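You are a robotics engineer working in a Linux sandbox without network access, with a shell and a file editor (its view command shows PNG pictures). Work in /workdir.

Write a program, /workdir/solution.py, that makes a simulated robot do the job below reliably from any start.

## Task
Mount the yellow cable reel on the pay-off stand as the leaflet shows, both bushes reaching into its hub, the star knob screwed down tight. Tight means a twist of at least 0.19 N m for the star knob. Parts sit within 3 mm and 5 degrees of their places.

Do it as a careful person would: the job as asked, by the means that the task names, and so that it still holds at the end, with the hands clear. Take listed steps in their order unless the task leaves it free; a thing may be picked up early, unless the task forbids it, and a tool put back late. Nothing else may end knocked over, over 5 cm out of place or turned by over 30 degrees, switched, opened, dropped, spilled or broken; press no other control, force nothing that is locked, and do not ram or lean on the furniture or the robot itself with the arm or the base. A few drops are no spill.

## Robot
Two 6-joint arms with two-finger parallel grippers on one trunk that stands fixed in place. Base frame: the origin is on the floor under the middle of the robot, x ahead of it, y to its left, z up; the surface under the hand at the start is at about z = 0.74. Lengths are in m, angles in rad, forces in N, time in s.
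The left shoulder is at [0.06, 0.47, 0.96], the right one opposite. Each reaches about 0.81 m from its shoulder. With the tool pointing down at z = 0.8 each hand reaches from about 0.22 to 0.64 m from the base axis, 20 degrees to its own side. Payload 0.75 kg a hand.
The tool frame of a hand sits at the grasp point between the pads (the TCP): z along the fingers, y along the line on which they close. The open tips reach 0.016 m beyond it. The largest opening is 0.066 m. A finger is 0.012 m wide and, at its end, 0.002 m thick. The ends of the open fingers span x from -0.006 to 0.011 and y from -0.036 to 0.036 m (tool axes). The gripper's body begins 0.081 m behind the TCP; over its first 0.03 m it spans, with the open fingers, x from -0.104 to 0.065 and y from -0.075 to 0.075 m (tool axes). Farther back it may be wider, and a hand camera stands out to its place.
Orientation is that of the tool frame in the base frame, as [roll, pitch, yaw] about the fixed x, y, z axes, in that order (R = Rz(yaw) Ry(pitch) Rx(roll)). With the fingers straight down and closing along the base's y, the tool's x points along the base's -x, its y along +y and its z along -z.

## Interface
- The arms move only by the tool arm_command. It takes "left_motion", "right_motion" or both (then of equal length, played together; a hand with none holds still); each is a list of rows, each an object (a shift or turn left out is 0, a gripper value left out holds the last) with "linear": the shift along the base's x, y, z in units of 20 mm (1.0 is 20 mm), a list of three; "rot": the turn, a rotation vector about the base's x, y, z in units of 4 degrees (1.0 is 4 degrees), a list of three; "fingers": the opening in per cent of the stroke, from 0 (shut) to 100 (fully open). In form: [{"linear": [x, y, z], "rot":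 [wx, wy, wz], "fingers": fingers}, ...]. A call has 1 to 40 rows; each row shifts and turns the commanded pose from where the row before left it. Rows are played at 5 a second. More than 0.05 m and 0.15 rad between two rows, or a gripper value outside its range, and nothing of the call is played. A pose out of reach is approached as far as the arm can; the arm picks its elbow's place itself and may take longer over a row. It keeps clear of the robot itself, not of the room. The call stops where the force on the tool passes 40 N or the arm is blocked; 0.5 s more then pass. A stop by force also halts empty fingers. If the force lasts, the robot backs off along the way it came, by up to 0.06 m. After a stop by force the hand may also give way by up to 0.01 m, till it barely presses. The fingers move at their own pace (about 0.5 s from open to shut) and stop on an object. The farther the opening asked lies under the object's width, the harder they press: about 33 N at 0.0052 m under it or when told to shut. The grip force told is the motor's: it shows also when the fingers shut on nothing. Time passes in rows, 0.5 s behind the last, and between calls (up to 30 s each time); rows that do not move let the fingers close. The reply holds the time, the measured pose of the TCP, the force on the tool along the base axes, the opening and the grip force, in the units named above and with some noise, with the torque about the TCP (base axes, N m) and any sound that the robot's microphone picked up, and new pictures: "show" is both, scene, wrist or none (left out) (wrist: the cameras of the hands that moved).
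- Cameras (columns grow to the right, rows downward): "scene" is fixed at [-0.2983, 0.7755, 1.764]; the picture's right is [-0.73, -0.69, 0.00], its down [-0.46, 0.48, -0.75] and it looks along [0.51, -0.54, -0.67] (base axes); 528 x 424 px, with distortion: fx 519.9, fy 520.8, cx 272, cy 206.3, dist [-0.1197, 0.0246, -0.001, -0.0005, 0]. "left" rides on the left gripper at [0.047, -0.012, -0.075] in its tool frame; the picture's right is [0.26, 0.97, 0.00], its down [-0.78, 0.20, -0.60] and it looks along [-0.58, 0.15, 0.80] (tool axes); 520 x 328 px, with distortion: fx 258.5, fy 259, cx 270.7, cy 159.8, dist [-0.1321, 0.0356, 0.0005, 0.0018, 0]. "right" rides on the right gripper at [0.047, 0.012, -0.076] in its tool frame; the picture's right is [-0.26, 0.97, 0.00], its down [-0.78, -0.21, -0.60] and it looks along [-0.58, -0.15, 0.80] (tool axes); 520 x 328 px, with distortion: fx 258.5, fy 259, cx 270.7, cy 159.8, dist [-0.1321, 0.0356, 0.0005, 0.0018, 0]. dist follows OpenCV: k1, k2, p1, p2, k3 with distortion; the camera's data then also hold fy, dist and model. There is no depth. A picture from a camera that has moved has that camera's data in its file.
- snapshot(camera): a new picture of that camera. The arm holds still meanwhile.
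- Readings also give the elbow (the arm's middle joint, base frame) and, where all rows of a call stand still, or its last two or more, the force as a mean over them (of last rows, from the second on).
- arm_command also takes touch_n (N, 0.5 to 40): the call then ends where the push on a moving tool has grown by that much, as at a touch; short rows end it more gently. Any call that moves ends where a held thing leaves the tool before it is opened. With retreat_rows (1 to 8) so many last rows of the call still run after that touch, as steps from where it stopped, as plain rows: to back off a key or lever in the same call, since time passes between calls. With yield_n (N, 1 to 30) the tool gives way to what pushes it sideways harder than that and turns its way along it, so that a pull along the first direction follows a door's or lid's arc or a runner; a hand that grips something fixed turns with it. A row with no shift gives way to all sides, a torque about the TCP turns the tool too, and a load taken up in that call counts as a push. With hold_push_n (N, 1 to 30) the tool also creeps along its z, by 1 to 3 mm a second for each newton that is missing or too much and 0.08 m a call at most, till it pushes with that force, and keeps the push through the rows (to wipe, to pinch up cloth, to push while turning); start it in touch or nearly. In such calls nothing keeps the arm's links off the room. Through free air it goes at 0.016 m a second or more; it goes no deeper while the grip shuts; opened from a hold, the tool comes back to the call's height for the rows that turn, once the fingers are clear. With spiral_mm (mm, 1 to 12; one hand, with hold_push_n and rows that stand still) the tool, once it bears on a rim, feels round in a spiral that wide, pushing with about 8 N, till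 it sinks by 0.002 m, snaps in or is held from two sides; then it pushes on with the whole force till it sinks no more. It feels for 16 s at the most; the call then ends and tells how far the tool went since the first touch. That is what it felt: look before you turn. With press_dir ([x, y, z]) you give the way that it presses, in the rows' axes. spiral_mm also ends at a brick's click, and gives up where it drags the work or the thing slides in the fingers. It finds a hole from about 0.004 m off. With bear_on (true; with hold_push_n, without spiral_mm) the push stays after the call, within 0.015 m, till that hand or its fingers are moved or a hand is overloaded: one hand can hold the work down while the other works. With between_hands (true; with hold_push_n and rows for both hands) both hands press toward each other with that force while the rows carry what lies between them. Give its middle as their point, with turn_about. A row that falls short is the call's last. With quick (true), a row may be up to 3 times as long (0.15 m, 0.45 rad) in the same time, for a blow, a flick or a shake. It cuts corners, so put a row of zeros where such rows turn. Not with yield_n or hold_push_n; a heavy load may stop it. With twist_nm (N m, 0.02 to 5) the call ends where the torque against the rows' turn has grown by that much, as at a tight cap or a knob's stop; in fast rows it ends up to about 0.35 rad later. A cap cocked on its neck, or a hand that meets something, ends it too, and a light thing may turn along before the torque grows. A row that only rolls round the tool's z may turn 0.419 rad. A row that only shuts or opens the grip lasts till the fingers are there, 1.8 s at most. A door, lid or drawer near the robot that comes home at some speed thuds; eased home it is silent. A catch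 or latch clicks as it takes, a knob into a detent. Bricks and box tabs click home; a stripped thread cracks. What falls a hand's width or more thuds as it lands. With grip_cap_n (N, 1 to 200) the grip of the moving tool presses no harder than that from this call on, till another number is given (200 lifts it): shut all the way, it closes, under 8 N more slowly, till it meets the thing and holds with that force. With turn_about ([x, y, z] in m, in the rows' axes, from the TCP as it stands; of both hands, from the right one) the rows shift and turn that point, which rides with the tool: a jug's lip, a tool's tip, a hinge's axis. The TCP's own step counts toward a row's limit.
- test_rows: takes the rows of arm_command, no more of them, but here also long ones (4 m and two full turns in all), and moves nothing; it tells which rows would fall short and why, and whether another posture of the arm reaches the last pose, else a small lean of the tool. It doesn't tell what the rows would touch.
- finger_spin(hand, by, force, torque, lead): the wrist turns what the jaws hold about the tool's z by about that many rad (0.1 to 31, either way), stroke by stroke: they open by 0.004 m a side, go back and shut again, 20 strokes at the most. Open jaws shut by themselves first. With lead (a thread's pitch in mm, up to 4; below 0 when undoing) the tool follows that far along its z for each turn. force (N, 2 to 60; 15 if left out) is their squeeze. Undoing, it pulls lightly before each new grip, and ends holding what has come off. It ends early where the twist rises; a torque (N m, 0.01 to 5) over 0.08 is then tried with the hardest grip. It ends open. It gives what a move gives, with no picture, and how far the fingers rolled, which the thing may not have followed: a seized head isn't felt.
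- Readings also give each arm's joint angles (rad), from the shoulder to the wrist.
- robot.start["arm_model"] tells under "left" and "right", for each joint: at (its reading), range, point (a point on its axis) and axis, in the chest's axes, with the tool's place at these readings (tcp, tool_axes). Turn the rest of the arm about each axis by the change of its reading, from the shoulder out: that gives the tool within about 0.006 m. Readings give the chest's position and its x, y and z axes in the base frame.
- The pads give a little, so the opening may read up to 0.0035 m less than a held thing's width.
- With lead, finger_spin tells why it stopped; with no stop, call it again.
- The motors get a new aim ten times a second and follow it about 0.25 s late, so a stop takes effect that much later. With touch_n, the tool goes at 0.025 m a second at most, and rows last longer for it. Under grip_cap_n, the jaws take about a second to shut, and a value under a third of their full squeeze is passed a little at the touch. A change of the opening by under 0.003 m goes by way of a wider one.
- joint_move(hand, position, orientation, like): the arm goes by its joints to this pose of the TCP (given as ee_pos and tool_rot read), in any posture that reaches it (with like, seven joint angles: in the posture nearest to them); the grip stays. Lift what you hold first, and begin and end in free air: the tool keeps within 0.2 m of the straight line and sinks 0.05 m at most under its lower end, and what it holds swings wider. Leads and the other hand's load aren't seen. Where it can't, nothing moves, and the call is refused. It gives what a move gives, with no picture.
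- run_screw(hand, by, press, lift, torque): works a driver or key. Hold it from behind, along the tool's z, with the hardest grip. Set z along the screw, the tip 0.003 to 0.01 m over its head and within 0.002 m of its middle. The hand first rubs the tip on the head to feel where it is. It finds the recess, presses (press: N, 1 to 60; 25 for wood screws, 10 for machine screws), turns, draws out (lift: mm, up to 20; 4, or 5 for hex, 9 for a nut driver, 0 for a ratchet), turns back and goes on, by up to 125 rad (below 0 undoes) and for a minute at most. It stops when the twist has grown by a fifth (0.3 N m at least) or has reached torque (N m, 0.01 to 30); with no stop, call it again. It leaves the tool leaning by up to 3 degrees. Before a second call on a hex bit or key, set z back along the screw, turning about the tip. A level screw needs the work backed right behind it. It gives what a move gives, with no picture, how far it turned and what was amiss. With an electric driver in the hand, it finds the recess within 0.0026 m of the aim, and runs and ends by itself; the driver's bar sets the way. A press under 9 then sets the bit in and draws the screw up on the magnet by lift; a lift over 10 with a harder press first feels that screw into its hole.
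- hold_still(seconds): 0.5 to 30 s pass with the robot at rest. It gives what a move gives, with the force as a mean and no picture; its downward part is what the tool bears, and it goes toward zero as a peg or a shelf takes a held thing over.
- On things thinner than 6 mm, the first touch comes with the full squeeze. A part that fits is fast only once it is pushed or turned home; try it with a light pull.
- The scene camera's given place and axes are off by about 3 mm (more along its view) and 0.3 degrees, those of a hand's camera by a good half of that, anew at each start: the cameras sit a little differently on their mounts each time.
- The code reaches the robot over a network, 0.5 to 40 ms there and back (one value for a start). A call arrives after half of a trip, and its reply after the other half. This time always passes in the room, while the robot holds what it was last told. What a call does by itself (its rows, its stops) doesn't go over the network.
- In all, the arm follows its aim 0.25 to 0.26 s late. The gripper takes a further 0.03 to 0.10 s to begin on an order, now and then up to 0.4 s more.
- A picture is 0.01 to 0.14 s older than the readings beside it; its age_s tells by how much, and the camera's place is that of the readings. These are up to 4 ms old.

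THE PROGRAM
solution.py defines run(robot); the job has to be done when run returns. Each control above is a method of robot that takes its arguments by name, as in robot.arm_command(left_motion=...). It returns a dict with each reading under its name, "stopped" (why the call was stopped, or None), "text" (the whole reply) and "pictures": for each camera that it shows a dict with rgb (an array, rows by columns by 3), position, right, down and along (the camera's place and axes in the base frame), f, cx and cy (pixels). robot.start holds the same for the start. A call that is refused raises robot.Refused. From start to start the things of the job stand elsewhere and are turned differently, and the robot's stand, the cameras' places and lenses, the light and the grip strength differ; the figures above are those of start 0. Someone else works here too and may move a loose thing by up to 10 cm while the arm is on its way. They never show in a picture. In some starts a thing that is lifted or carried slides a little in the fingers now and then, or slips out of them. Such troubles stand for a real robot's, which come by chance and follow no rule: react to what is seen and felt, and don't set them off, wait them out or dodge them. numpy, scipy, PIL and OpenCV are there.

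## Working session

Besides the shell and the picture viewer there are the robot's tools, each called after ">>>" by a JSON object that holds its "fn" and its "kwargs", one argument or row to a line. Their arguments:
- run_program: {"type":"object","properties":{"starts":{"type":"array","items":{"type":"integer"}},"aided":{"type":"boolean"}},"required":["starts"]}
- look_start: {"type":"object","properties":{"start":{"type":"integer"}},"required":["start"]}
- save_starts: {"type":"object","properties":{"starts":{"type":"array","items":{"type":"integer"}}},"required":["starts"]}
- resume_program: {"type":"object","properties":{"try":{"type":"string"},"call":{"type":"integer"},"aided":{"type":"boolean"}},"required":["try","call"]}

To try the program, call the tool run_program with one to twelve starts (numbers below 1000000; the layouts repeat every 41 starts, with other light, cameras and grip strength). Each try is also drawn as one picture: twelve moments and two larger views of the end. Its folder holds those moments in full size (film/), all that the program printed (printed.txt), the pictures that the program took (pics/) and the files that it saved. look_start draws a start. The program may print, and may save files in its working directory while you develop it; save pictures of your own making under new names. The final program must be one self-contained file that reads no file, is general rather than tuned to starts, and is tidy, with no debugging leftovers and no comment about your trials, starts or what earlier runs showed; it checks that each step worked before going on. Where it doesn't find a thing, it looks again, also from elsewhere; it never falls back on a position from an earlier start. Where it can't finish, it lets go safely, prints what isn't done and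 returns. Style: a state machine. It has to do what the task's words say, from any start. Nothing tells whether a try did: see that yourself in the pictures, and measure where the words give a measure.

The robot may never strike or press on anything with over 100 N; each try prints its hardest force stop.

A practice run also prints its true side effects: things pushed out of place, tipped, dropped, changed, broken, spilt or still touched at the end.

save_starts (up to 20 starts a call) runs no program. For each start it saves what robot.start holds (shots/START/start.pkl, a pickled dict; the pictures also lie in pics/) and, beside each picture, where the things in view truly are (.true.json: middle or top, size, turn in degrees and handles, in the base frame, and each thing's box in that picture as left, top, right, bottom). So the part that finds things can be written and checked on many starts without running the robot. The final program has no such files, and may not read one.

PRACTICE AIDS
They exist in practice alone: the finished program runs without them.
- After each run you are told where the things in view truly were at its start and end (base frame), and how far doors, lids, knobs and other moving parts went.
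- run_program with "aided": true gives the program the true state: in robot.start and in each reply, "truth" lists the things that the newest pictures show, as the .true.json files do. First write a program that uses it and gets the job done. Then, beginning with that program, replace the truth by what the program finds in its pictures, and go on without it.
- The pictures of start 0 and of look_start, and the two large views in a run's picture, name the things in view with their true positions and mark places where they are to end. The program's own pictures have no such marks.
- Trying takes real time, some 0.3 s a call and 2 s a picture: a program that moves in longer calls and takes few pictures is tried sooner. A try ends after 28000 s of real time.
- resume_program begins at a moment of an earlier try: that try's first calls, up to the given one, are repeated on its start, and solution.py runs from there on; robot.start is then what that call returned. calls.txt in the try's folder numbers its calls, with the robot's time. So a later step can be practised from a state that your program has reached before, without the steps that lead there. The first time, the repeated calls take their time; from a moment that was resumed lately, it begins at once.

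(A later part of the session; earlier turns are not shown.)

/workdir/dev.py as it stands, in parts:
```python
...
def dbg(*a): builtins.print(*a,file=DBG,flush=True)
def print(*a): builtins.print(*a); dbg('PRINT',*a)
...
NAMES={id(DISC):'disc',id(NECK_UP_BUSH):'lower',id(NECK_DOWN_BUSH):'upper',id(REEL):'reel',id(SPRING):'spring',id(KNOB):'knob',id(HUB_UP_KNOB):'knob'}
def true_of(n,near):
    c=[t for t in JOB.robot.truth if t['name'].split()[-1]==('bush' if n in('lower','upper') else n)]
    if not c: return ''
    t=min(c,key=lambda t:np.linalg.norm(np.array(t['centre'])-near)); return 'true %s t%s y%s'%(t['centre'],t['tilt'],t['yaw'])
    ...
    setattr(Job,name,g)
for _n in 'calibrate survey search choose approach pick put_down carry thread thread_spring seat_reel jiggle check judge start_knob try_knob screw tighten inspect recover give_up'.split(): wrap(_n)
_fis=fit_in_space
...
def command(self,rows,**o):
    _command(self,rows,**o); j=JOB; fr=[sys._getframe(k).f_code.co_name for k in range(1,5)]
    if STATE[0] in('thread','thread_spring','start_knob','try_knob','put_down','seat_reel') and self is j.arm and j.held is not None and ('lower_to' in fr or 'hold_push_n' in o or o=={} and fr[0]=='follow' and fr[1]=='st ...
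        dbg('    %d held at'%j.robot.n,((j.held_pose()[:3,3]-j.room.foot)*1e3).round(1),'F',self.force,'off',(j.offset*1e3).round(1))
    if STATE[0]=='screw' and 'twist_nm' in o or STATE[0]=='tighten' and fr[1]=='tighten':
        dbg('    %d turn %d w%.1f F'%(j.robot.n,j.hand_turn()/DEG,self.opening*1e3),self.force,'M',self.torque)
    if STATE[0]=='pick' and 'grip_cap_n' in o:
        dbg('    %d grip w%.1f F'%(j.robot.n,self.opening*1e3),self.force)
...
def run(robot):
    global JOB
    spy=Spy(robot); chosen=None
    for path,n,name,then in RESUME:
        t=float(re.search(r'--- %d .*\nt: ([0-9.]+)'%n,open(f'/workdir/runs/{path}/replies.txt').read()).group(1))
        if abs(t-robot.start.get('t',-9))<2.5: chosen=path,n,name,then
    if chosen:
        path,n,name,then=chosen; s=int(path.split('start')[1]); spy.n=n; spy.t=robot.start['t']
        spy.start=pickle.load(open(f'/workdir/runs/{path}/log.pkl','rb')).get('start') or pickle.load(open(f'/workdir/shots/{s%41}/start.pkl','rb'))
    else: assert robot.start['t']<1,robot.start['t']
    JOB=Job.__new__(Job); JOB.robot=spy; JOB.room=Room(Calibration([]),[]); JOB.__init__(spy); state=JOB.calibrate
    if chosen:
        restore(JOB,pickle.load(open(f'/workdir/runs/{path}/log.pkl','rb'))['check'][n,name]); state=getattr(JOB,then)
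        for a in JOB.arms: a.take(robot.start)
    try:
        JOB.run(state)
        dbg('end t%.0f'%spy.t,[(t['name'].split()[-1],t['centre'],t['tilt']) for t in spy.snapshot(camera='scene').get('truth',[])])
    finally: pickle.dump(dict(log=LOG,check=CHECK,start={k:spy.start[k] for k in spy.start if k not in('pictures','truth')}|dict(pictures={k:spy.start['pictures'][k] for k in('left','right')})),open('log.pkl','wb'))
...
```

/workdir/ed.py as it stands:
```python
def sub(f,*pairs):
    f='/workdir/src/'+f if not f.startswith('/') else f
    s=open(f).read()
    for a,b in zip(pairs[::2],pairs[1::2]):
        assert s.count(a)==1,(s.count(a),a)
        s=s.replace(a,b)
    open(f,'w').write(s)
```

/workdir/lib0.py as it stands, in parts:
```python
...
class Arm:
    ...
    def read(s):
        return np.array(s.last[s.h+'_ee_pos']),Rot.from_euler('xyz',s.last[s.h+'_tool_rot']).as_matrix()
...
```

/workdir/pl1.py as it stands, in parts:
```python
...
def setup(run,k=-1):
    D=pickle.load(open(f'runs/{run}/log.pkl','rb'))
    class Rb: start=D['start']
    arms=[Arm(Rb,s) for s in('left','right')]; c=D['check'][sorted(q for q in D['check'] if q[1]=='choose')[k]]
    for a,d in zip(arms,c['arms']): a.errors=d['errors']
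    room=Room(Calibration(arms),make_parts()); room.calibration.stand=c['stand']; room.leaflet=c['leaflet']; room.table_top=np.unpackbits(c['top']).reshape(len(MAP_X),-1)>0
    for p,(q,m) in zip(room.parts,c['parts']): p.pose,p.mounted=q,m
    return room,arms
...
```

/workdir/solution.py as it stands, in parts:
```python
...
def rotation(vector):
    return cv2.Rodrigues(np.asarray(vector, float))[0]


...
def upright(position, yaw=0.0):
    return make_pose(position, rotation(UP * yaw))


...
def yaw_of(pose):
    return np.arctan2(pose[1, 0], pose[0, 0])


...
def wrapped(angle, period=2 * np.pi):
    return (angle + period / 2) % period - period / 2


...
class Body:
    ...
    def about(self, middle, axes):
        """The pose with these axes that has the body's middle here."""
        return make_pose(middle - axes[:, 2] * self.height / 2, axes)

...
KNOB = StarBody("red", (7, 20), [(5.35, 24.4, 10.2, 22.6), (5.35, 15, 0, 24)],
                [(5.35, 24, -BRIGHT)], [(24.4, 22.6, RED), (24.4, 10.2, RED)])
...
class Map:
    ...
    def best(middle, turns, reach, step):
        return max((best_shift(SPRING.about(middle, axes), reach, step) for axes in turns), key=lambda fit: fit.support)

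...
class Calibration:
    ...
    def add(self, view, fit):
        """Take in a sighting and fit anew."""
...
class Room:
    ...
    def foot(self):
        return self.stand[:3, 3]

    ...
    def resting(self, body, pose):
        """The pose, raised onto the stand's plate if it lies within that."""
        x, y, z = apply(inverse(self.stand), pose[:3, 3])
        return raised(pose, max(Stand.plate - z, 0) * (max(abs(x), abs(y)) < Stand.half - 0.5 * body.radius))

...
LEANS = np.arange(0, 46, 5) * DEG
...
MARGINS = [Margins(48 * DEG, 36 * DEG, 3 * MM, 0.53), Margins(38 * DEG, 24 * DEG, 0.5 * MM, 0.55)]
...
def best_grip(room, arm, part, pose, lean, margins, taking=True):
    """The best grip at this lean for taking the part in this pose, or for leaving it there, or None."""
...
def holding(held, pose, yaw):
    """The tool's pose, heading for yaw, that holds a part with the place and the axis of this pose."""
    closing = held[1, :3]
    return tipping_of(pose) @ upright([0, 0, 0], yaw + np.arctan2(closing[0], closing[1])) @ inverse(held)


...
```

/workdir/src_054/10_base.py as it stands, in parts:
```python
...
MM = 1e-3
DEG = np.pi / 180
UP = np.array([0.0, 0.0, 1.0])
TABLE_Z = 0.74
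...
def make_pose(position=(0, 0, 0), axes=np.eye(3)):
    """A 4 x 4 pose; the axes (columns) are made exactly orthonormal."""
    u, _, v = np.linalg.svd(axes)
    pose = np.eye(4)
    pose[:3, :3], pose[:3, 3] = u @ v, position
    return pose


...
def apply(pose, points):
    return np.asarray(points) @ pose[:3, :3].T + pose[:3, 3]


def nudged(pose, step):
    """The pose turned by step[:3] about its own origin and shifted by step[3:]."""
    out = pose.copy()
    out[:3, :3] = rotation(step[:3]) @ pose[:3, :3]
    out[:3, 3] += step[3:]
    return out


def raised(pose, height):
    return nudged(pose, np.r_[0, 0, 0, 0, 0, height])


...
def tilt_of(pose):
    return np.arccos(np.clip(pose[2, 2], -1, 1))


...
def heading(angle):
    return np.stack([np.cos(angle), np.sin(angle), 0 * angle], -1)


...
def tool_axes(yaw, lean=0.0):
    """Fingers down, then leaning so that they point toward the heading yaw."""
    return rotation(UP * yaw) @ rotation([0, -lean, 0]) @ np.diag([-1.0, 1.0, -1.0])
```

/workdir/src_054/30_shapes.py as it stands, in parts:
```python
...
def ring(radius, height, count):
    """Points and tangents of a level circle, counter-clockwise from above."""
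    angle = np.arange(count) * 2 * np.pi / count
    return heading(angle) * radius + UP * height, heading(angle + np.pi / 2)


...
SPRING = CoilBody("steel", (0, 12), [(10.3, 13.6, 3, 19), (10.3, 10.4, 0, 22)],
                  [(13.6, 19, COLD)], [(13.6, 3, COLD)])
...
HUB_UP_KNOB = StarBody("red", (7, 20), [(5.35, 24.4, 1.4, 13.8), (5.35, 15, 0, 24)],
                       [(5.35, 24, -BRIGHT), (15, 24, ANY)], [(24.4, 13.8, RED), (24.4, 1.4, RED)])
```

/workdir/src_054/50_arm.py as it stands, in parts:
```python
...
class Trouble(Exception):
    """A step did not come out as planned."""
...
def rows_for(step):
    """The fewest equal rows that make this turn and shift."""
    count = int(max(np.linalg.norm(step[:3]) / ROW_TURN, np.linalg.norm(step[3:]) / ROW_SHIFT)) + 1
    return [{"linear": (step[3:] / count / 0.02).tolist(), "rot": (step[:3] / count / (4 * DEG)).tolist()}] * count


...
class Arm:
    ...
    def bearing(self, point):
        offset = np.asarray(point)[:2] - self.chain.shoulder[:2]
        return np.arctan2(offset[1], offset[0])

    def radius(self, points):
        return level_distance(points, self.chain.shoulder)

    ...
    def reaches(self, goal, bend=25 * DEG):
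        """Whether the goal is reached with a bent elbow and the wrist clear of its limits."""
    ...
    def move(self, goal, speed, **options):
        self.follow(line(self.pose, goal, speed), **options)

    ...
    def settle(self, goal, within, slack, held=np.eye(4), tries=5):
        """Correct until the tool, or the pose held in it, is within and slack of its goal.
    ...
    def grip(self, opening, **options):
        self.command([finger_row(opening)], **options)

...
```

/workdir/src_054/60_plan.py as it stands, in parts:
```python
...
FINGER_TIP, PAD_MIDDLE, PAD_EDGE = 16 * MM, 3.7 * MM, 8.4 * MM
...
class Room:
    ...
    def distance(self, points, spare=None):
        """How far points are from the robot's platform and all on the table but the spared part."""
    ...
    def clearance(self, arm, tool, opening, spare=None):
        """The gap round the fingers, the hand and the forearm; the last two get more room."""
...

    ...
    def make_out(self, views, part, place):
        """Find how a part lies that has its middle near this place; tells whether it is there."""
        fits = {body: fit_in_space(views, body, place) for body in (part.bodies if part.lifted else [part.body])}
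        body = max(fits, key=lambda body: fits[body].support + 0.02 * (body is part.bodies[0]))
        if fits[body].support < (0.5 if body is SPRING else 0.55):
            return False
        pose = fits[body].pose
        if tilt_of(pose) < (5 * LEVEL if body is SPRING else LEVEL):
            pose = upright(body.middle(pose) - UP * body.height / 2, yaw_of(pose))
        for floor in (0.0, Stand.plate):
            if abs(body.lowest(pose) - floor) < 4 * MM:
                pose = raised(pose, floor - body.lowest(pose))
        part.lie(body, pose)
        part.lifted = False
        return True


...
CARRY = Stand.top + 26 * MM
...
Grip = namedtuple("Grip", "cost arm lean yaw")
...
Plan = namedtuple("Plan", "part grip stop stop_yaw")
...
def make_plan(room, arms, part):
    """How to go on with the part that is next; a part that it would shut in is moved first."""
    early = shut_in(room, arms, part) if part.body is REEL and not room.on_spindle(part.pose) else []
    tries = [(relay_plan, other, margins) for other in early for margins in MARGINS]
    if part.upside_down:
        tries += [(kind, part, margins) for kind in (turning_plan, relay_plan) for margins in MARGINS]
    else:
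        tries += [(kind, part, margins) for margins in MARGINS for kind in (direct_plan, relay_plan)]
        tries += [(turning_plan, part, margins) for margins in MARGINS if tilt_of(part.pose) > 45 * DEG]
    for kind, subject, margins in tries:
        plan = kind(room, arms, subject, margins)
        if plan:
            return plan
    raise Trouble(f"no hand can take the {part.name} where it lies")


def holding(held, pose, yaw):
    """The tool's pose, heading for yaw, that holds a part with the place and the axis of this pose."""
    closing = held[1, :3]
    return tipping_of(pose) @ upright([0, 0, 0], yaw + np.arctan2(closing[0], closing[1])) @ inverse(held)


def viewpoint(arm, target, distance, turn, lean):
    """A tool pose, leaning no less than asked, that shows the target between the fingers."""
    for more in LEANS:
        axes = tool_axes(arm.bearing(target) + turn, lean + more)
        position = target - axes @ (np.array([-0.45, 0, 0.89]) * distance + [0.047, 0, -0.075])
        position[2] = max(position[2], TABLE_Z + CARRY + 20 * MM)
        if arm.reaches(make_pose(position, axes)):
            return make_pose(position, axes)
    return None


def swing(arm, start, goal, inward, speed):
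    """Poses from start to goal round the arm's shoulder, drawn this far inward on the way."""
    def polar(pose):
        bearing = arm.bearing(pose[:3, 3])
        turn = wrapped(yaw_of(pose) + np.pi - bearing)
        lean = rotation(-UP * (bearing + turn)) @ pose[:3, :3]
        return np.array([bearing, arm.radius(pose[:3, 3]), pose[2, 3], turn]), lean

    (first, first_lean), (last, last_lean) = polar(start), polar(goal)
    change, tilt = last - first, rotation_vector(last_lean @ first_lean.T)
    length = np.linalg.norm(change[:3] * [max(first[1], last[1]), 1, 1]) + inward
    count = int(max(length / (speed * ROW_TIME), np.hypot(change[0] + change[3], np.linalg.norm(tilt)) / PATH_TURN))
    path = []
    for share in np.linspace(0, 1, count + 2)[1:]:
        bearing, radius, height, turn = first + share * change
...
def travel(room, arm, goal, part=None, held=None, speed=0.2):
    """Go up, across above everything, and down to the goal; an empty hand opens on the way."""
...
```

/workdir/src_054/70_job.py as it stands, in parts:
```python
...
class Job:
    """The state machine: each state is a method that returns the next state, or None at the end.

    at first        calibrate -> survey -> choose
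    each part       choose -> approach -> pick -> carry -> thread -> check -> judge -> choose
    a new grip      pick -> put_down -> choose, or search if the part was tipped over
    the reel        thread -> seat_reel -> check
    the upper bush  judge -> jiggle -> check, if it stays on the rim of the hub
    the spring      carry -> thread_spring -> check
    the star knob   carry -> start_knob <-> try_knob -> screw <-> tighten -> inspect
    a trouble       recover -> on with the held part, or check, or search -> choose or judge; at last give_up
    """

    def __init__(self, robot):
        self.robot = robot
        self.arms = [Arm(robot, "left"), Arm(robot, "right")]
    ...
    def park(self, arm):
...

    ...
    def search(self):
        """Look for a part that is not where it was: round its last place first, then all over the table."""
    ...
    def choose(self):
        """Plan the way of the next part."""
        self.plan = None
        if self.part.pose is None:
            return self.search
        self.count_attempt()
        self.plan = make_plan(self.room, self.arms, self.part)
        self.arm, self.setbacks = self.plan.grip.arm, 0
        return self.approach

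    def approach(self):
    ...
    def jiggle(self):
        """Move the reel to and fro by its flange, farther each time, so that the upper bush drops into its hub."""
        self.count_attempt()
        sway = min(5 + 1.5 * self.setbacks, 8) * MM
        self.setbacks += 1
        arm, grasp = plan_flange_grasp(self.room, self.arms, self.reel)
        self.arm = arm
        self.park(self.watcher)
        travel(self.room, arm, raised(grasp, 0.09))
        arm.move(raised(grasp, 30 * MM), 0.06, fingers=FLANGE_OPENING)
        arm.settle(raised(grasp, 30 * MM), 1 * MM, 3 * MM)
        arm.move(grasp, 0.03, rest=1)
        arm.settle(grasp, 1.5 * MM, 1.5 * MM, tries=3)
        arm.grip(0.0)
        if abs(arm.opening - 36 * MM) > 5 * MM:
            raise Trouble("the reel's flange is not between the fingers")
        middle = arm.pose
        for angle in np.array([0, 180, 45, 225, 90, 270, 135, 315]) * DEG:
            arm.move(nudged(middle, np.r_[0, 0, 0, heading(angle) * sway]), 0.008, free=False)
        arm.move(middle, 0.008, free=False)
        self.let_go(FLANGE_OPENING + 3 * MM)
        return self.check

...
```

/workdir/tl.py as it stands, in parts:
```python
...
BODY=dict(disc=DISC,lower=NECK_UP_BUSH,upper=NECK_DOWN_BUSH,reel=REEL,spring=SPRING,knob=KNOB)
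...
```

```bash
cd /workdir; cat exp_spring3.py; cat build.sh; cat > /tmp/e.py <<'E'
import sys; sys.path.insert(0,'/workdir')
from ed import sub
sub('60_plan.py',
'''    """How to go on with the part that is next; a part that it would shut in is moved first."""''',
'''    """How to go on with the part that is next, or None; a part that it would shut in is moved first."""''',
'''            return plan
    raise Trouble(f"no hand can take the {part.name} where it lies")
''','''            return plan
    return None


def ways_out(room, part):
    """The straight ways, each a few growing shifts, along which a part can slide on the table or the plate."""
    lowest = part.body.lowest(part.pose)
    rim = ring(part.body.radius, TABLE_Z + lowest + 3 * MM, 16)[0] + part.body.middle(part.pose) * [1, 1, 0]
    least = min(room.distance(rim, part).min(), 0) - 2 * MM
    ways = [np.linspace(0, heading(angle * DEG) * length, 5)[1:]
            for length in (0.04, 0.08) for angle in range(0, 360, 20)]
    return [way for way in ways if lowest < 15 * MM and room.distance(rim + way[:, None], part).min() > least]


def plan_drag(room, arms, part):
    """An arm, the pose of its shut fingers on top of the part, and the shift that brings the part into the open."""
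    def fits(arm, tool, shifts):
        tools = [nudged(tool, np.r_[0, 0, 0, shift]) for shift in shifts]
        return all(room.clearance(arm, tool, 0.0, part) > 0 and arm.reaches(tool) for tool in tools)

    body, middle, ways = part.body, part.body.middle(part.pose), ways_out(room, part)
    top = apply(part.pose, UP * body.height) if tilt_of(part.pose) < 45 * DEG else middle + UP * body.radius
    gaps = [min(room.distance(middle + way[-1] - UP * body.height / 3, part), body.radius + 0.05) for way in ways]
    options = []
    for arm, lean, turn in product(arms, np.arange(20, 61, 10) * DEG, np.arange(-90, 91, 15) * DEG):
        axes = tool_axes(arm.bearing(top) + turn, lean)
        tool = make_pose(top - axes @ [PAD_EDGE, 0, FINGER_TIP], axes)
        if fits(arm, tool, np.linspace(0, UP * CARRY, 5)):
            options += [(0.3 * abs(arm.radius(top + way[-1]) - 0.45) + 0.01 * (lean + abs(turn)) - gap, arm, tool, way)
                        for way, gap in zip(ways, gaps)]
    for _, arm, tool, way in sorted(options, key=lambda option: option[0]):
        if fits(arm, tool, way):
            return arm, tool, way[-1]
    raise Trouble(f"no hand can get at the {part.name} where it lies")
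''')
sub('70_job.py',
'''    the reel        thread -> seat_reel -> check
''','''    no room         choose -> drag -> search
    the reel        thread -> seat_reel -> check
''',
'''        self.arm, self.setbacks = self.plan.grip.arm, 0
        return self.approach
''','''        if self.plan is None:
            return self.drag
        self.arm, self.setbacks = self.plan.grip.arm, 0
        return self.approach

    def drag(self):
        """Draw a part that no hand can take into the open, with the shut fingers resting lightly on it."""
        part = self.part
        arm, touch, shift = plan_drag(self.room, self.arms, part)
        self.arm = arm
        self.park(self.watcher)
        travel(self.room, arm, raised(touch, CARRY))
        arm.grip(0.0, grip_cap_n=200)
        arm.move(raised(touch, 15 * MM), 0.08)
        arm.settle(raised(touch, 15 * MM), 1 * MM, 3 * MM)
        arm.move(touch, 0.025, free=False)
        arm.command([{}] * 5 + rows_for(np.r_[0, 0, 0, shift / 20]) * 20, hold_push_n=3, press_dir=[0, 0, -1])
        part.pose, part.lifted = nudged(part.pose, np.r_[0, 0, 0, shift]), True
        return self.search
''')
E
python /tmp/e.py
sed -i "s/choose approach pick/choose drag approach pick/" dev.py
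```

```text
RESUME=[]
import random
ST=dict(k=None)
_cmd2=Arm.command
def command2(self,rows,**o):
    if ST['k'] is not None and self is JOB.arm:
        if len(rows)>ST['k']:
            k=ST['k']; ST['k']=None
            rows=[dict(r) for r in rows[:k+1]]; rows[k]['fingers']=100
            _cmd2(self,rows+[{}]*3,**o); self.aim=self.joints; ST['dropped']=True; raise Trouble('TEST DROP')
        ST['k']-=len(rows)
    _cmd2(self,rows,**o)
Arm.command=command2
_ts=Job.thread_spring; _carry=Job.carry
def carry2(self):
    if self.part.body is SPRING and 'rnd' not in ST:
        ST['rnd']=r=random.Random(int(self.room.foot[0]*1e7)); ST['drops']=r.random()<.35
        if not ST['drops']:
            arm=self.arm; lean=self.plan.grip.lean; new=lean+55*DEG if lean<8*DEG else lean-55*DEG
            for t in [r.uniform(-100,100) for _ in range(60)]:
                goal=make_pose(arm.pose[:3,3]+.015*UP,tool_axes(arm.bearing(arm.pose[:3,3])+t*DEG,new))
                if arm.reaches(goal) and arm.reaches(raised(goal,.14)) and self.room.clearance(arm,goal,.066,self.part)>.004:
                    travel(self.room,arm,goal,self.part,self.held); ST['k']=0; arm.move(goal,.1)
            ST['k']=r.randrange(8,11)
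    return _carry(self)
Job.carry=carry2
def thread_spring(self):
    if ST['drops']:
        ST['drops']-=1; r=ST['rnd']; back=heading(self.arm.bearing(self.room.foot)+np.pi+r.uniform(-1.5,1.5))*r.choice([.028,.035,.045])
        goal=nudged(self.over_spindle(CARRY),np.r_[0,0,0,back])
        self.arm.move(self.over_spindle(CARRY),0.1); self.arm.move(goal,0.1); ST['k']=0; self.arm.move(goal,0.1)
    return _ts(self)
Job.thread_spring=thread_spring
cat src/[1-7]*.py dev.py exp.py > solution.py
```

```bash
cd /workdir; cat > /tmp/e.py <<'E'
import sys; sys.path.insert(0,'/workdir')
from ed import sub
sub('70_job.py','''        arm.grip(0.0, grip_cap_n=200)
        arm.move(raised(touch''','''        arm.grip(0.0)
        arm.move(raised(touch''')
E
python /tmp/e.py; cat > exp_drag.py <<'E'
RESUME=[]
import random
ST=dict(done=set(),dropped=set())
def rnd():
    if 'r' not in ST:
        ST['r']=random.Random(int(JOB.room.foot[0]*1e7)); ST['pretend']=ST['r'].sample(['cork disc','lower bush','reel','spring'],2)
    return ST['r']
_mp=make_plan
def make_plan(room,arms,part):
    rnd()
    if part.name in ST['pretend'] and part.name not in ST['done']:
        ST['done'].add(part.name); return None
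    return _mp(room,arms,part)
_pd=plan_drag
def plan_drag(room,arms,part):
    arm,tool,shift=_pd(room,arms,part); m=part.body.middle(part.pose)
    dbg('    DRAG',part.name,arm.side,'lean',round(180-tilt_of(tool)/DEG),'turn',round(wrapped(yaw_of(tool)+np.pi-arm.bearing(m))/DEG),'from',m.round(3),'tilt',round(tilt_of(part.pose)/DEG),'to',(m+shift).round(3),true_of(NAMES[id(part.body)],m))
    return arm,tool,shift
_carry=Job.carry
def carry2(self):
    P,arm,room,r=self.part,self.arm,self.room,rnd()
    if P.name in('star knob','upper bush') and P.name not in ST['dropped']:
        ST['dropped'].add(P.name); best=None; t0=time.time()
        while time.time()-t0<25:
            c=room.foot+heading(r.uniform(0,6.283))*r.uniform(.108,.15); pose=room.resting(P.body,upright(c))
            if room.distance(apply(pose,ring(.026,.02,12)[0]),P).min()<0: continue
            P.pose=pose
            try:
                if any(best_grip(room,a,P,pose,l,MARGINS[1]) for l in LEANS[::-1] for a in self.arms): continue
                _pd(room,self.arms,P)
            except Trouble: continue
            finally: P.pose=None
            for t in range(-90,91,15):
                h=CARRY; low=None
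                while h>.02:
                    tool=holding(self.held,upright(c+UP*h),arm.bearing(c)+t*DEG)
                    if not(arm.reaches(tool) and room.clearance(arm,tool,.06,P)>.003): break
                    low=h,tool; h-=.01
                if low and(best is None or low[0]<best[0]): best=*low,c
        if best:
            dbg('    drop at',best[2].round(3),best[0]); travel(room,arm,best[1],P,self.held); arm.command([{}]*2); arm.grip(.06); raise Trouble('TEST DROP')
    return _carry(self)
Job.carry=carry2
E
cp exp_drag.py exp.py; sh build.sh; python -c "import ast;ast.parse(open('solution.py').read())"; cat > /tmp/q.py <<'E'
import sys; sys.path.insert(0,'/workdir')
from pl1 import *
room,arms=setup('051_start366'); P=room.parts[5]
for p in room.parts[:5]: p.mounted=True; p.pose=raised(room.stand,p.seat)
off=room.foot-[.447,.07,.74]
for pose in (upright(np.array([.565,.001,.745])+off),KNOB.about(np.array([.565,.001,.757])+off,rotation([.2,.3,0])),upright([.35,-.02,.74]),upright([.34,.05,.75])):
    P.pose=pose; t=time.time(); r=plan_drag(room,arms,P); print(r[0].side,r[2].round(3),180-tilt_of(r[1])/DEG,time.time()-t)
E
python /tmp/q.py
```

```text
right [-0.014 -0.079  0.   ] 50.0 0.32736825942993164
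right [-0.014 -0.079  0.   ] 50.0 0.3525705337524414
right [-0.061 -0.051  0.   ] 19.99999999999997 1.2800819873809814
left [-0.075  0.027  0.   ] 19.99999999999997 0.934673547744751
```

>>> {"fn": "run_program", "kwargs": {
  "starts": [571,574,580,591,594,598,608],
  "aided": true
}}

```text
start 571: the program ran to its end; ended at 854 s after 448 calls; force stops 0; side effects: none; picture: runs/057_start571/film.png
truly, at the start (base frame, m): cork brake disc middle [0.307, -0.149, 0.744], turned 28.0 degrees; flanged bush middle [0.472, -0.307, 0.752], turned -33.0 degrees; yellow cable reel middle [0.398, 0.304, 0.773], turned -160.0 degrees; flanged bush middle [0.444, -0.148, 0.752], turned -72.0 degrees; brake spring middle [0.336, -0.302, 0.751], turned -19.0 degrees; star knob middle [0.475, -0.059, 0.752], turned -173.0 degrees; pay-off leaflet middle [0.681, -0.027, 0.873], turned -94.0 degrees
truly, at the end (base frame, m): yellow cable reel middle [0.447, 0.07, 0.812], turned 180.0 degrees; flanged bush middle [0.447, 0.07, 0.843], turned -64.0 degrees; brake spring middle [0.447, 0.07, 0.866], turned -56.0 degrees; star knob middle [0.447, 0.07, 0.89], turned -180.0 degrees
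The cork disc is mounted.
The lower bush is mounted.
The reel is mounted.
Trouble: TEST DROP.
The upper bush is mounted.
The spring is mounted.
Trouble: TEST DROP.
The star knob is turned down with a twist of 0.87 N m.
The reel is mounted and the star knob is tight.

start 574: the program ran to its end; ended at 574 s after 339 calls; force stops 0; side effects: none; picture: runs/057_start574/film.png
truly, at the start (base frame, m): cork brake disc middle [0.433, -0.043, 0.744], turned 145.0 degrees; flanged bush middle [0.446, -0.203, 0.752], turned -19.0 degrees; yellow cable reel middle [0.462, 0.325, 0.773], turned -90.0 degrees; flanged bush middle [0.331, -0.103, 0.752], turned -106.0 degrees; brake spring middle [0.261, 0.135, 0.751], turned -63.0 degrees; star knob middle [0.528, -0.14, 0.752], turned -21.0 degrees
truly, at the end (base frame, m): yellow cable reel middle [0.397, 0.12, 0.812], turned -124.0 degrees; flanged bush middle [0.485, 0.614, 0.766], turned 20.0 degrees; brake spring middle [0.261, 0.135, 0.751], turned -63.0 degrees; star knob middle [0.528, -0.14, 0.752], turned -21.0 degrees; orbit crank middle [0.377, -0.765, 0.753], turned -90.0 degrees
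The cork disc is mounted.
The lower bush is mounted.
The reel is mounted.
Trouble: TEST DROP.
Trouble: the upper bush is not where it was.
The upper bush is nowhere to be seen.
Not done: upper bush, spring, star knob.

start 580: the program ran to its end; ended at 772 s after 493 calls; force stops 0; side effects: payoff spring is still touched; picture: runs/057_start580/film.png
truly, at the start (base frame, m): cork brake disc middle [0.362, -0.332, 0.744], turned -23.0 degrees; flanged bush middle [0.626, -0.288, 0.752], turned 55.0 degrees; yellow cable reel middle [0.46, 0.375, 0.773], turned 65.0 degrees; flanged bush middle [0.365, -0.124, 0.752], turned -112.0 degrees; brake spring middle [0.535, -0.243, 0.751], turned -130.0 degrees; star knob middle [0.604, -0.074, 0.752], turned -120.0 degrees; orbit crank middle [0.477, -0.815, 0.753], turned -90.0 degrees
truly, at the end (base frame, m): yellow cable reel middle [0.497, 0.069, 0.812], turned 19.0 degrees; flanged bush middle [0.497, 0.07, 0.843], turned -102.0 degrees; brake spring middle [0.296, -0.469, 0.97], turned -162.0 degrees; star knob middle [0.604, -0.074, 0.752], turned -120.0 degrees
The cork disc is mounted.
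The lower bush is mounted.
The reel is mounted.
Trouble: TEST DROP.
The upper bush is stuck above its seat.
The upper bush is mounted.
The spring is nowhere to be seen.
Not done: spring, star knob.

start 591: the program ran to its end; ended at 595 s after 389 calls; force stops 0; side effects: payoff spring is still touched; picture: runs/057_start591/film.png
truly, at the start (base frame, m): cork brake disc middle [0.281, -0.055, 0.744], turned -55.0 degrees; flanged bush middle [0.618, -0.341, 0.752], turned -121.0 degrees; yellow cable reel middle [0.456, 0.229, 0.773], turned -149.0 degrees; flanged bush middle [0.511, -0.277, 0.752], turned -119.0 degrees; brake spring middle [0.492, -0.184, 0.751], turned 173.0 degrees; star knob middle [0.286, -0.235, 0.752], turned -106.0 degrees
truly, at the end (base frame, m): yellow cable reel middle [0.447, -0.03, 0.812], turned 159.0 degrees; flanged bush middle [0.447, -0.03, 0.843], turned 177.0 degrees; brake spring middle [0.291, -0.464, 0.983], turned 141.0 degrees; star knob middle [0.286, -0.235, 0.752], turned -106.0 degrees
Trouble: the cork disc is not where it was.
The cork disc is mounted.
The lower bush is mounted.
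The reel is mounted.
Trouble: TEST DROP.
The upper bush is mounted.
The spring is nowhere to be seen.
Not done: spring, star knob.

start 594: the program ran to its end; ended at 475 s after 306 calls; force stops 0; side effects: none; picture: runs/057_start594/film.png
truly, at the start (base frame, m): cork brake disc middle [0.268, 0.145, 0.744], turned -128.0 degrees; flanged bush middle [0.31, -0.036, 0.752], turned 38.0 degrees; yellow cable reel middle [0.43, 0.246, 0.773], turned -98.0 degrees; flanged bush middle [0.38, -0.227, 0.752], turned -73.0 degrees; brake spring middle [0.285, -0.207, 0.751], turned 136.0 degrees; star knob middle [0.643, -0.137, 0.752], turned -11.0 degrees; pay-off leaflet middle [0.716, 0.142, 0.873], turned -91.0 degrees
truly, at the end (base frame, m): yellow cable reel middle [0.447, 0.02, 0.812], turned -99.0 degrees; flanged bush middle [0.573, 0.044, 0.752], turned -139.0 degrees; brake spring middle [0.285, -0.207, 0.751], turned 136.0 degrees; star knob middle [0.643, -0.137, 0.752], turned -11.0 degrees
The cork disc is mounted.
The lower bush is mounted.
The reel is mounted.
Trouble: TEST DROP.
Trouble: no hand can get at the upper bush where it lies.
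The upper bush is nowhere to be seen.
Not done: upper bush, spring, star knob.

start 598: the program ran to its end; ended at 1131 s after 605 calls; force stops 0; side effects: none; picture: runs/057_start598/film.png
truly, at the start (base frame, m): 
truly, at the end (base frame, m): yellow cable reel middle [0.397, 0.019, 0.812], turned -81.0 degrees; flanged bush middle [0.397, 0.02, 0.843], turned 83.0 degrees; brake spring middle [0.398, 0.021, 0.866], turned 53.0 degrees; star knob middle [0.397, 0.02, 0.89], turned -50.0 degrees
The cork disc is mounted.
The lower bush is mounted.
The reel is mounted.
Trouble: TEST DROP.
The upper bush is stuck above its seat.
The upper bush is mounted.
Trouble: the spring is not where it was.
The spring is mounted.
Trouble: TEST DROP.
Trouble: the right arm was stopped: stopped in row 7 (right hand): the held thing left the tool; the commanded pose is now the measured one.
The star knob is turned down with a twist of 0.73 N m.
The reel is mounted and the star knob is tight.

start 608: the program ran to its end; ended at 1019 s after 535 calls; force stops 0; side effects: none; picture: runs/057_start608/film.png
truly, at the start (base frame, m): cork brake disc middle [0.472, -0.173, 0.744], turned -98.0 degrees; flanged bush middle [0.284, -0.222, 0.752], turned -35.0 degrees; yellow cable reel middle [0.49, 0.263, 0.773], turned 145.0 degrees; flanged bush middle [0.289, -0.13, 0.752], turned -106.0 degrees; brake spring middle [0.517, -0.065, 0.751], turned -76.0 degrees; star knob middle [0.426, -0.312, 0.752], turned -85.0 degrees
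truly, at the end (base frame, m): yellow cable reel middle [0.447, 0.07, 0.812], turned 124.0 degrees; flanged bush middle [0.447, 0.07, 0.843], turned 33.0 degrees; brake spring middle [0.447, 0.07, 0.866], turned -85.0 degrees; star knob middle [0.447, 0.07, 0.89], turned -151.0 degrees
The cork disc is mounted.
The lower bush is mounted.
The reel is mounted.
Trouble: TEST DROP.
Trouble: no hand can get at the upper bush where it lies.
The upper bush is mounted.
The spring is mounted.
Trouble: TEST DROP.
Trouble: the star knob is not between the fingers.
The star knob is turned down with a twist of 0.78 N m.
The reel is mounted and the star knob is tight.
```

```bash
cd /workdir; cp final_054.py solution.py; for d in runs/057_*; do echo "== $d"; grep -E "DRAG |drop at|SPACE|\[stop|Trouble|first touch|heard" $d/dbg.txt | grep -v -e "it sank" -e "torque against" -e "first touch" | cut -c1-175 | head -24; done
```

```text
== runs/057_start571
    DRAG cork disc right lean 20 turn -30 from [ 0.305 -0.15   0.744] tilt 0 to [ 0.325 -0.115  0.744] true [0.307, -0.149, 0.744] t0 y28.0
    57 SPACE disc n3 s0.92 t0 at[ 0.326 -0.119  0.745] 2s true [0.328, -0.118, 0.744] t0 y29.0
    DRAG lower bush right lean 20 turn 0 from [ 0.47  -0.309  0.752] tilt 0 to [ 0.463 -0.27   0.752] true [0.472, -0.307, 0.752] t0 y-33.0
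    109 SPACE lower n3 s0.89 t0 at[ 0.471 -0.274  0.75 ] 2s true [0.472, -0.272, 0.752] t0 y-30.0
    109 SPACE upper n3 s0.73 t12 at[ 0.473 -0.273  0.734] 1s true [0.472, -0.272, 0.752] t0 y-30.0
    drop at [ 0.57  -0.013  0.74 ] 0.02699999999999997
PRINT Trouble: TEST DROP.
    206 SPACE upper n3 s0.95 t0 at[ 0.562 -0.005  0.749] 1s true [0.562, -0.004, 0.752] t180 y-100.0
    206 SPACE lower n3 s0.58 t95 at[0.561 0.005 0.753] 2s true [0.562, -0.004, 0.752] t180 y-100.0
    DRAG upper bush right lean 50 turn 30 from [ 0.562 -0.005  0.752] tilt 0 to [ 0.548 -0.084  0.752] true [0.562, -0.004, 0.752] t180 y-100.0
    225 SPACE upper n3 s0.93 t0 at[ 0.546 -0.076  0.75 ] 2s true [0.546, -0.075, 0.752] t180 y-99.0
    225 SPACE lower n3 s0.59 t0 at[ 0.546 -0.076  0.764] 3s true [0.546, -0.075, 0.752] t180 y-99.0
    drop at [0.352 0.004 0.74 ] 0.02699999999999997
PRINT Trouble: TEST DROP.
    324 SPACE knob n3 s0.96 t40 at[0.329 0.    0.758] 7s true [0.33, 0.003, 0.759] t40 y113.0
    324 SPACE knob^ n3 s0.43 t27 at[ 0.327 -0.002  0.762] 5s true [0.33, 0.003, 0.759] t40 y113.0
   [stop 426] stopped in row 20 (left hand): the torque grew by the amount asked; the commanded pose is now the measured one
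== runs/057_start574
    DRAG cork disc right lean 20 turn 0 from [ 0.441 -0.041  0.744] tilt 0 to [ 0.448 -0.08   0.744] true [0.433, -0.043, 0.744] t0 y145.0
    62 SPACE disc n3 s0.89 t1 at[ 0.383 -0.02   0.744] 1s true [0.376, -0.022, 0.744] t0 y144.0
    DRAG reel left lean 20 turn 0 from [0.47  0.329 0.773] tilt 0 to [0.51  0.398 0.773] true [0.462, 0.325, 0.773] t0 y-90.0
    150 SPACE reel n3 s1.00 t0 at[0.5   0.386 0.77 ] 4s true [0.493, 0.383, 0.773] t0 y-89.0
    drop at [0.52 0.1  0.74] 0.056999999999999974
PRINT Trouble: TEST DROP.
    217 SPACE upper n3 s0.72 t1 at[0.567 0.104 0.735] 3s true [0.56, 0.102, 0.752] t0 y-129.0
    217 SPACE lower n3 s0.92 t1 at[0.567 0.104 0.749] 3s true [0.56, 0.102, 0.752] t0 y-129.0
    247 SPACE upper n3 s0.41 t78 at[0.503 0.622 0.736] 1s true [0.485, 0.614, 0.766] t90 y20.0
    247 SPACE lower n3 s0.57 t92 at[0.492 0.619 0.753] 2s true [0.485, 0.614, 0.766] t90 y20.0
PRINT Trouble: the upper bush is not where it was.
    263 SPACE lower n3 s0.52 t93 at[0.492 0.619 0.754] 2s true [0.485, 0.614, 0.766] t90 y20.0
    270 SPACE lower n3 s0.15 t48 at[0.271 0.698 0.777] 2s true [0.485, 0.614, 0.766] t90 y20.0
    277 SPACE lower n3 s0.00 t72 at[0.334 0.637 0.742] 2s true [0.485, 0.614, 0.766] t90 y20.0
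    299 SPACE lower n3 s0.48 t76 at[0.65  0.04  0.737] 2s true [0.397, 0.12, 0.781] t0 y57.0
    305 SPACE lower n3 s0.40 t60 at[0.614 0.213 0.761] 2s true [0.397, 0.12, 0.781] t0 y57.0
    311 SPACE lower n3 s0.35 t42 at[0.622 0.223 0.759] 2s true [0.397, 0.12, 0.781] t0 y57.0
== runs/057_start580
    DRAG reel left lean 20 turn 0 from [0.462 0.374 0.773] tilt 0 to [0.493 0.349 0.773] true [0.46, 0.375, 0.773] t0 y65.0
    186 SPACE reel n3 s0.99 t0 at[0.487 0.356 0.772] 4s true [0.486, 0.357, 0.773] t0 y66.0
    drop at [0.62 0.13 0.74] 0.056999999999999974
PRINT Trouble: TEST DROP.
    254 SPACE upper n3 s0.92 t1 at[0.651 0.136 0.751] 1s true [0.649, 0.137, 0.752] t180 y-108.0
    254 SPACE lower n3 s0.48 t84 at[0.662 0.141 0.756] 2s true [0.649, 0.137, 0.752] t180 y-108.0
    DRAG spring right lean 20 turn 0 from [ 0.534 -0.242  0.751] tilt 0 to [ 0.473 -0.293  0.751] true [0.535, -0.243, 0.751] t0 y-130.0
    361 SPACE spring n3 s0.27 t54 at[ 0.499 -0.37   0.751] 1s true [0.359, -0.393, 0.922] t23 y-139.0
    370 SPACE spring n3 s0.34 t72 at[ 0.441 -0.357  0.751] 1s true [0.333, -0.374, 0.923] t23 y-132.0
    380 SPACE spring n3 s0.28 t54 at[ 0.446 -0.304  0.751] 1s true [0.317, -0.352, 0.922] t23 y-126.0
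    408 SPACE spring n3 s0.25 t36 at[ 0.534 -0.346  0.751] 1s true [0.405, -0.371, 0.924] t22 y-135.0
    418 SPACE spring n3 s0.25 t72 at[ 0.496 -0.327  0.751] 1s true [0.4, -0.347, 0.923] t23 y-131.0
    428 SPACE spring n3 s0.32 t72 at[ 0.254 -0.204  0.751] 1s true [0.205, -0.279, 0.918] t23 y-98.0
    472 SPACE spring n3 s0.25 t72 at[ 0.555 -0.192  0.751] 1s true [0.449, -0.24, 0.918] t25 y-128.0
    481 SPACE spring n3 s0.32 t72 at[ 0.254 -0.522  0.751] 1s true [0.221, -0.599, 0.91] t16 y-102.0
    490 SPACE spring n3 s0.23 t72 at[ 0.471 -0.543  0.751] 1s true [0.371, -0.521, 0.918] t25 y-170.0
== runs/057_start591
PRINT Trouble: the cork disc is not where it was.
    DRAG lower bush right lean 20 turn 0 from [ 0.623 -0.341  0.752] tilt 0 to [ 0.562 -0.393  0.752] true [0.618, -0.341, 0.752] t0 y-121.0
    123 SPACE lower n3 s0.89 t0 at[ 0.569 -0.387  0.748] 2s true [0.563, -0.386, 0.752] t0 y-120.0
    123 SPACE upper n3 s0.70 t0 at[ 0.569 -0.387  0.735] 1s true [0.563, -0.386, 0.752] t0 y-120.0
    drop at [ 0.542 -0.093  0.74 ] 0.08699999999999997
PRINT Trouble: TEST DROP.
    215 SPACE upper n3 s0.97 t1 at[ 0.542 -0.096  0.761] 1s true [0.537, -0.096, 0.764] t180 y-142.0
    215 SPACE lower n3 s0.41 t95 at[ 0.533 -0.088  0.764] 2s true [0.537, -0.096, 0.764] t180 y-142.0
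    DRAG spring right lean 20 turn 0 from [ 0.497 -0.184  0.751] tilt 0 to [ 0.457 -0.253  0.751] true [0.492, -0.184, 0.751] t0 y173.0
    276 SPACE spring n3 s0.28 t72 at[ 0.41  -0.279  0.751] 1s true [0.301, -0.316, 0.924] t29 y171.0
    285 SPACE spring n3 s0.38 t72 at[ 0.426 -0.324  0.751] 1s true [0.316, -0.348, 0.925] t28 y165.0
    295 SPACE spring n3 s0.38 t72 at[ 0.445 -0.332  0.751] 1s true [0.336, -0.352, 0.925] t28 y163.0
    323 SPACE spring n3 s0.32 t72 at[ 0.484 -0.329  0.751] 1s true [0.386, -0.345, 0.925] t26 y161.0
    332 SPACE spring n3 s0.30 t72 at[ 0.241 -0.194  0.751] 1s true [0.19, -0.269, 0.92] t26 y-164.0
    376 SPACE spring n3 s0.21 t72 at[ 0.466 -0.501  0.751] 1s true [0.361, -0.507, 0.921] t25 y131.0
    386 SPACE spring n3 s0.33 t54 at[ 0.571 -0.15   0.751] 1s true [0.446, -0.21, 0.915] t24 y172.0
== runs/057_start594
    DRAG cork disc left lean 20 turn -30 from [0.266 0.142 0.744] tilt 0 to [0.252 0.063 0.744] true [0.268, 0.145, 0.744] t0 y-128.0
    57 SPACE disc n3 s0.95 t1 at[0.254 0.076 0.745] 1s true [0.259, 0.076, 0.744] t0 y-129.0
    DRAG reel left lean 20 turn 0 from [0.427 0.247 0.773] tilt 0 to [0.465 0.26  0.773] true [0.43, 0.246, 0.773] t0 y-98.0
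    155 SPACE reel n3 s1.00 t0 at[0.455 0.254 0.773] 4s true [0.457, 0.257, 0.773] t0 y-98.0
    drop at [ 0.571 -0.03   0.74 ] 0.07699999999999997
PRINT Trouble: TEST DROP.
    234 SPACE upper n3 s0.69 t85 at[0.658 0.346 0.732] 1s true [0.573, 0.044, 0.752] t0 y-139.0
    234 SPACE lower n3 s0.50 t87 at[0.659 0.342 0.745] 2s true [0.573, 0.044, 0.752] t0 y-139.0
PRINT Trouble: no hand can get at the upper bush where it lies.
    262 SPACE upper n3 s0.43 t95 at[0.639 0.247 0.729] 2s true [0.573, 0.044, 0.752] t0 y-139.0
    269 SPACE upper n3 s0.43 t56 at[0.645 0.118 0.768] 1s true [0.573, 0.044, 0.752] t0 y-139.0
    304 SPACE upper n3 s0.44 t53 at[0.572 0.053 0.751] 2s true [0.573, 0.044, 0.752] t0 y-139.0
== runs/057_start598
    DRAG lower bush right lean 40 turn -30 from [ 0.655 -0.171  0.752] tilt 0 to [ 0.58  -0.198  0.752] 
    84 SPACE lower n3 s0.89 t0 at[ 0.583 -0.2    0.748] 2s 
    84 SPACE upper n3 s0.72 t1 at[ 0.582 -0.2    0.735] 2s 
    drop at [ 0.488 -0.027  0.74 ] 0.08699999999999997
PRINT Trouble: TEST DROP.
    202 SPACE upper n3 s0.76 t0 at[ 0.537 -0.015  0.735] 2s true [0.54, -0.019, 0.752] t0 y-7.0
    202 SPACE lower n3 s0.95 t0 at[ 0.537 -0.015  0.749] 2s true [0.54, -0.019, 0.752] t0 y-7.0
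    233 SPACE upper n3 s0.92 t1 at[ 0.499 -0.382  0.749] 2s true [0.497, -0.385, 0.752] t180 y19.0
    233 SPACE lower n3 s0.46 t5 at[ 0.499 -0.382  0.763] 2s true [0.497, -0.385, 0.752] t180 y19.0
    DRAG spring right lean 20 turn -15 from [ 0.358 -0.209  0.751] tilt 0 to [ 0.438 -0.209  0.751] true [0.358, -0.214, 0.751] t0 y110.0
    316 SPACE spring n3 s0.67 t90 at[ 0.379 -0.207  0.751] 1s true [0.38, -0.208, 0.753] t90 y109.0
    343 SPACE spring n3 s0.84 t18 at[ 0.409 -0.177  0.751] 1s true [0.409, -0.18, 0.751] t180 y26.0
PRINT Trouble: the spring is not where it was.
    drop at [ 0.29  -0.042  0.74 ] 0.02699999999999997
PRINT Trouble: TEST DROP.
    414 SPACE knob n3 s0.94 t32 at[ 0.281 -0.046  0.757] 7s true [0.284, -0.046, 0.758] t31 y48.0
    414 SPACE knob^ n3 s0.62 t26 at[ 0.277 -0.046  0.764] 10s true [0.284, -0.046, 0.758] t31 y48.0
   [stop 445] stopped in row 7 (right hand): the held thing left the tool; the commanded pose is now the measured one
   [445] {'heard': 'thud'}
PRINT Trouble: the right arm was stopped: stopped in row 7 (right hand): the held thing left the tool; the commanded pose is now the measured one.
    459 SPACE knob n3 s0.75 t11 at[ 0.221 -0.236  0.743] 6s true [0.222, -0.234, 0.752] t180 y-52.0
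    459 SPACE knob^ n3 s0.90 t1 at[ 0.221 -0.235  0.75 ] 8s true [0.222, -0.234, 0.752] t180 y-52.0
    487 SPACE knob n3 s0.79 t89 at[ 0.463 -0.306  0.764] 6s true [0.463, -0.308, 0.764] t90 y21.0
    487 SPACE knob^ n3 s0.74 t89 at[ 0.463 -0.306  0.763] 7s true [0.463, -0.308, 0.764] t90 y21.0
== runs/057_start608
    DRAG cork disc right lean 20 turn 0 from [ 0.474 -0.172  0.744] tilt 0 to [ 0.394 -0.172  0.744] true [0.472, -0.173, 0.744] t0 y-98.0
    62 SPACE disc n3 s0.92 t1 at[ 0.396 -0.175  0.745] 1s true [0.395, -0.175, 0.744] t0 y-102.0
    DRAG lower bush right lean 20 turn -30 from [ 0.287 -0.222  0.752] tilt 0 to [ 0.367 -0.222  0.752] true [0.284, -0.222, 0.752] t0 y-35.0
    116 SPACE lower n3 s0.85 t0 at[ 0.364 -0.216  0.75 ] 2s true [0.362, -0.217, 0.752] t0 y-35.0
    116 SPACE upper n3 s0.70 t13 at[ 0.366 -0.215  0.734] 1s true [0.362, -0.217, 0.752] t0 y-35.0
    drop at [0.577 0.094 0.74 ] 0.06699999999999998
PRINT Trouble: TEST DROP.
    221 SPACE upper n3 s0.86 t1 at[0.572 0.093 0.748] 2s true [0.571, 0.091, 0.752] t180 y-33.0
    221 SPACE lower n3 s0.42 t1 at[0.572 0.093 0.763] 3s true [0.571, 0.091, 0.752] t180 y-33.0
PRINT Trouble: no hand can get at the upper bush where it lies.
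    DRAG upper bush left lean 60 turn -45 from [0.571 0.095 0.752] tilt 0 to [0.611 0.164 0.752] true [0.571, 0.091, 0.752] t180 y-33.0
    246 SPACE upper n3 s0.49 t38 at[0.624 0.142 0.753] 1s true [0.623, 0.14, 0.758] t132 y-14.0
    246 SPACE lower n3 s0.47 t49 at[0.633 0.141 0.75 ] 3s true [0.623, 0.14, 0.758] t132 y-14.0
    252 SPACE upper n3 s0.60 t52 at[0.67  0.144 0.747] 1s true [0.623, 0.14, 0.758] t132 y-14.0
    252 SPACE lower n3 s0.51 t56 at[0.676 0.143 0.748] 2s true [0.623, 0.14, 0.758] t132 y-14.0
    DRAG upper bush left lean 40 turn -15 from [0.67  0.144 0.747] tilt 52 to [0.608 0.195 0.747] true [0.623, 0.14, 0.758] t132 y-14.0
    271 SPACE upper n3 s0.94 t49 at[0.611 0.149 0.755] 1s true [0.612, 0.146, 0.757] t131 y-6.0
    271 SPACE lower n3 s0.35 t75 at[0.627 0.152 0.723] 2s true [0.612, 0.146, 0.757] t131 y-6.0
    DRAG upper bush left lean 30 turn 0 from [0.611 0.149 0.759] tilt 49 to [0.597 0.228 0.759] true [0.612, 0.146, 0.757] t131 y-6.0
    289 SPACE upper n3 s0.92 t49 at[0.601 0.143 0.754] 2s true [0.601, 0.141, 0.757] t131 y2.0
    289 SPACE lower n3 s0.31 t46 at[0.606 0.147 0.741] 3s true [0.601, 0.141, 0.757] t131 y2.0
    drop at [ 0.485 -0.033  0.74 ] 0.02699999999999997
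PRINT Trouble: TEST DROP.
    394 SPACE knob n3 s0.93 t89 at[ 0.486 -0.065  0.764] 6s true [0.485, -0.066, 0.765] t90 y-179.0
```

```bash
cd /workdir; export MALLOC_TRIM_THRESHOLD_=1000000000 MALLOC_MMAP_THRESHOLD_=1000000000; cat > /tmp/e.py <<'E'
import sys; sys.path.insert(0,'/workdir')
from ed import sub
sub('70_job.py','''        part = self.part
        arm, touch, shift''','''        part = self.part
        if part.body is SPRING:
            raise Trouble("no hand can take the spring where it lies, and it would wedge on the shut fingers")
        arm, touch, shift''')
sub('60_plan.py','''        if fits[body].support < (0.5 if body is SPRING else 0.55):
            return False
        pose = fits[body].pose
''','''        pose = fits[body].pose
        if fits[body].support < (0.5 if body is SPRING else 0.55) or body.lowest(pose) < -14 * MM:
            return False
''')
E
python /tmp/e.py; cat > /tmp/q.py <<'E'
import sys,re; sys.path.insert(0,'/workdir')
from tl import *
B=dict(BODY); B['knob^']=HUB_UP_KNOB; n=0
for f in sorted(glob.glob('/workdir/runs/04[4-9]*/dbg.txt')+glob.glob('/workdir/runs/05*/dbg.txt')):
    best={}
    for l in open(f):
        m=re.search(r'(\d+) SPACE (\S+) n\d s([\d.]+) t(\d+) at\[(.*?)\]',l)
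        if m:
            k=m.group(1); s=float(m.group(3))
            if k not in best or s>best[k][0]: best[k]=s,m,l
    for s,m,l in best.values():
        b=B[m.group(2)]; low=b.lowest(b.about(np.array(m.group(5).split(),float),rotation([int(m.group(4))*DEG,0,0])))
        n+=s>=.5
        if s>=.5 and low<-.007: print(f.split('/')[-2],round(low*1e3),l.strip()[:120])
print(n)
E
python /tmp/q.py; cat > exp.py <<'E'
RESUME=[]
ST=dict(n=0)
_pd=plan_drag
def plan_drag(room,arms,part):
    arm,tool,shift=_pd(room,arms,part); m=part.body.middle(part.pose)
    dbg('    DRAG',part.name,arm.side,'lean',round(180-tilt_of(tool)/DEG),'turn',round(wrapped(yaw_of(tool)+np.pi-arm.bearing(m))/DEG),'from',m.round(3),'tilt',round(tilt_of(part.pose)/DEG),'to',(m+shift).round(3),true_of(NAMES[id(part.body)],m))
    return arm,tool,shift
def choose2(self):
    ST['n']+=1
    if ST['n']>2: return None
    self.plan=Plan(self.knob,Grip(0,self.arms[1],0,0),None,None)
    return self.drag
Job.choose=choose2
E
sh build.sh
```

```text
044_start134 -22 569 SPACE upper n3 s0.51 t66 at[0.614 0.109 0.741] 4s true [0.397, 0.07, 0.781] t0 y-1.0
044_start134 -23 843 SPACE upper n3 s0.50 t66 at[0.615 0.108 0.74 ] 4s true [0.397, 0.07, 0.781] t0 y-1.0
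057_start574 -13 247 SPACE lower n3 s0.57 t92 at[0.492 0.619 0.753] 2s true [0.485, 0.614, 0.766] t90 y20.0
057_start574 -12 263 SPACE lower n3 s0.52 t93 at[0.492 0.619 0.754] 2s true [0.485, 0.614, 0.766] t90 y20.0
057_start594 -34 234 SPACE upper n3 s0.69 t85 at[0.658 0.346 0.732] 1s true [0.573, 0.044, 0.752] t0 y-139.0
057_start608 -12 252 SPACE upper n3 s0.60 t52 at[0.67  0.144 0.747] 1s true [0.623, 0.14, 0.758] t132 y-14.0
148
```

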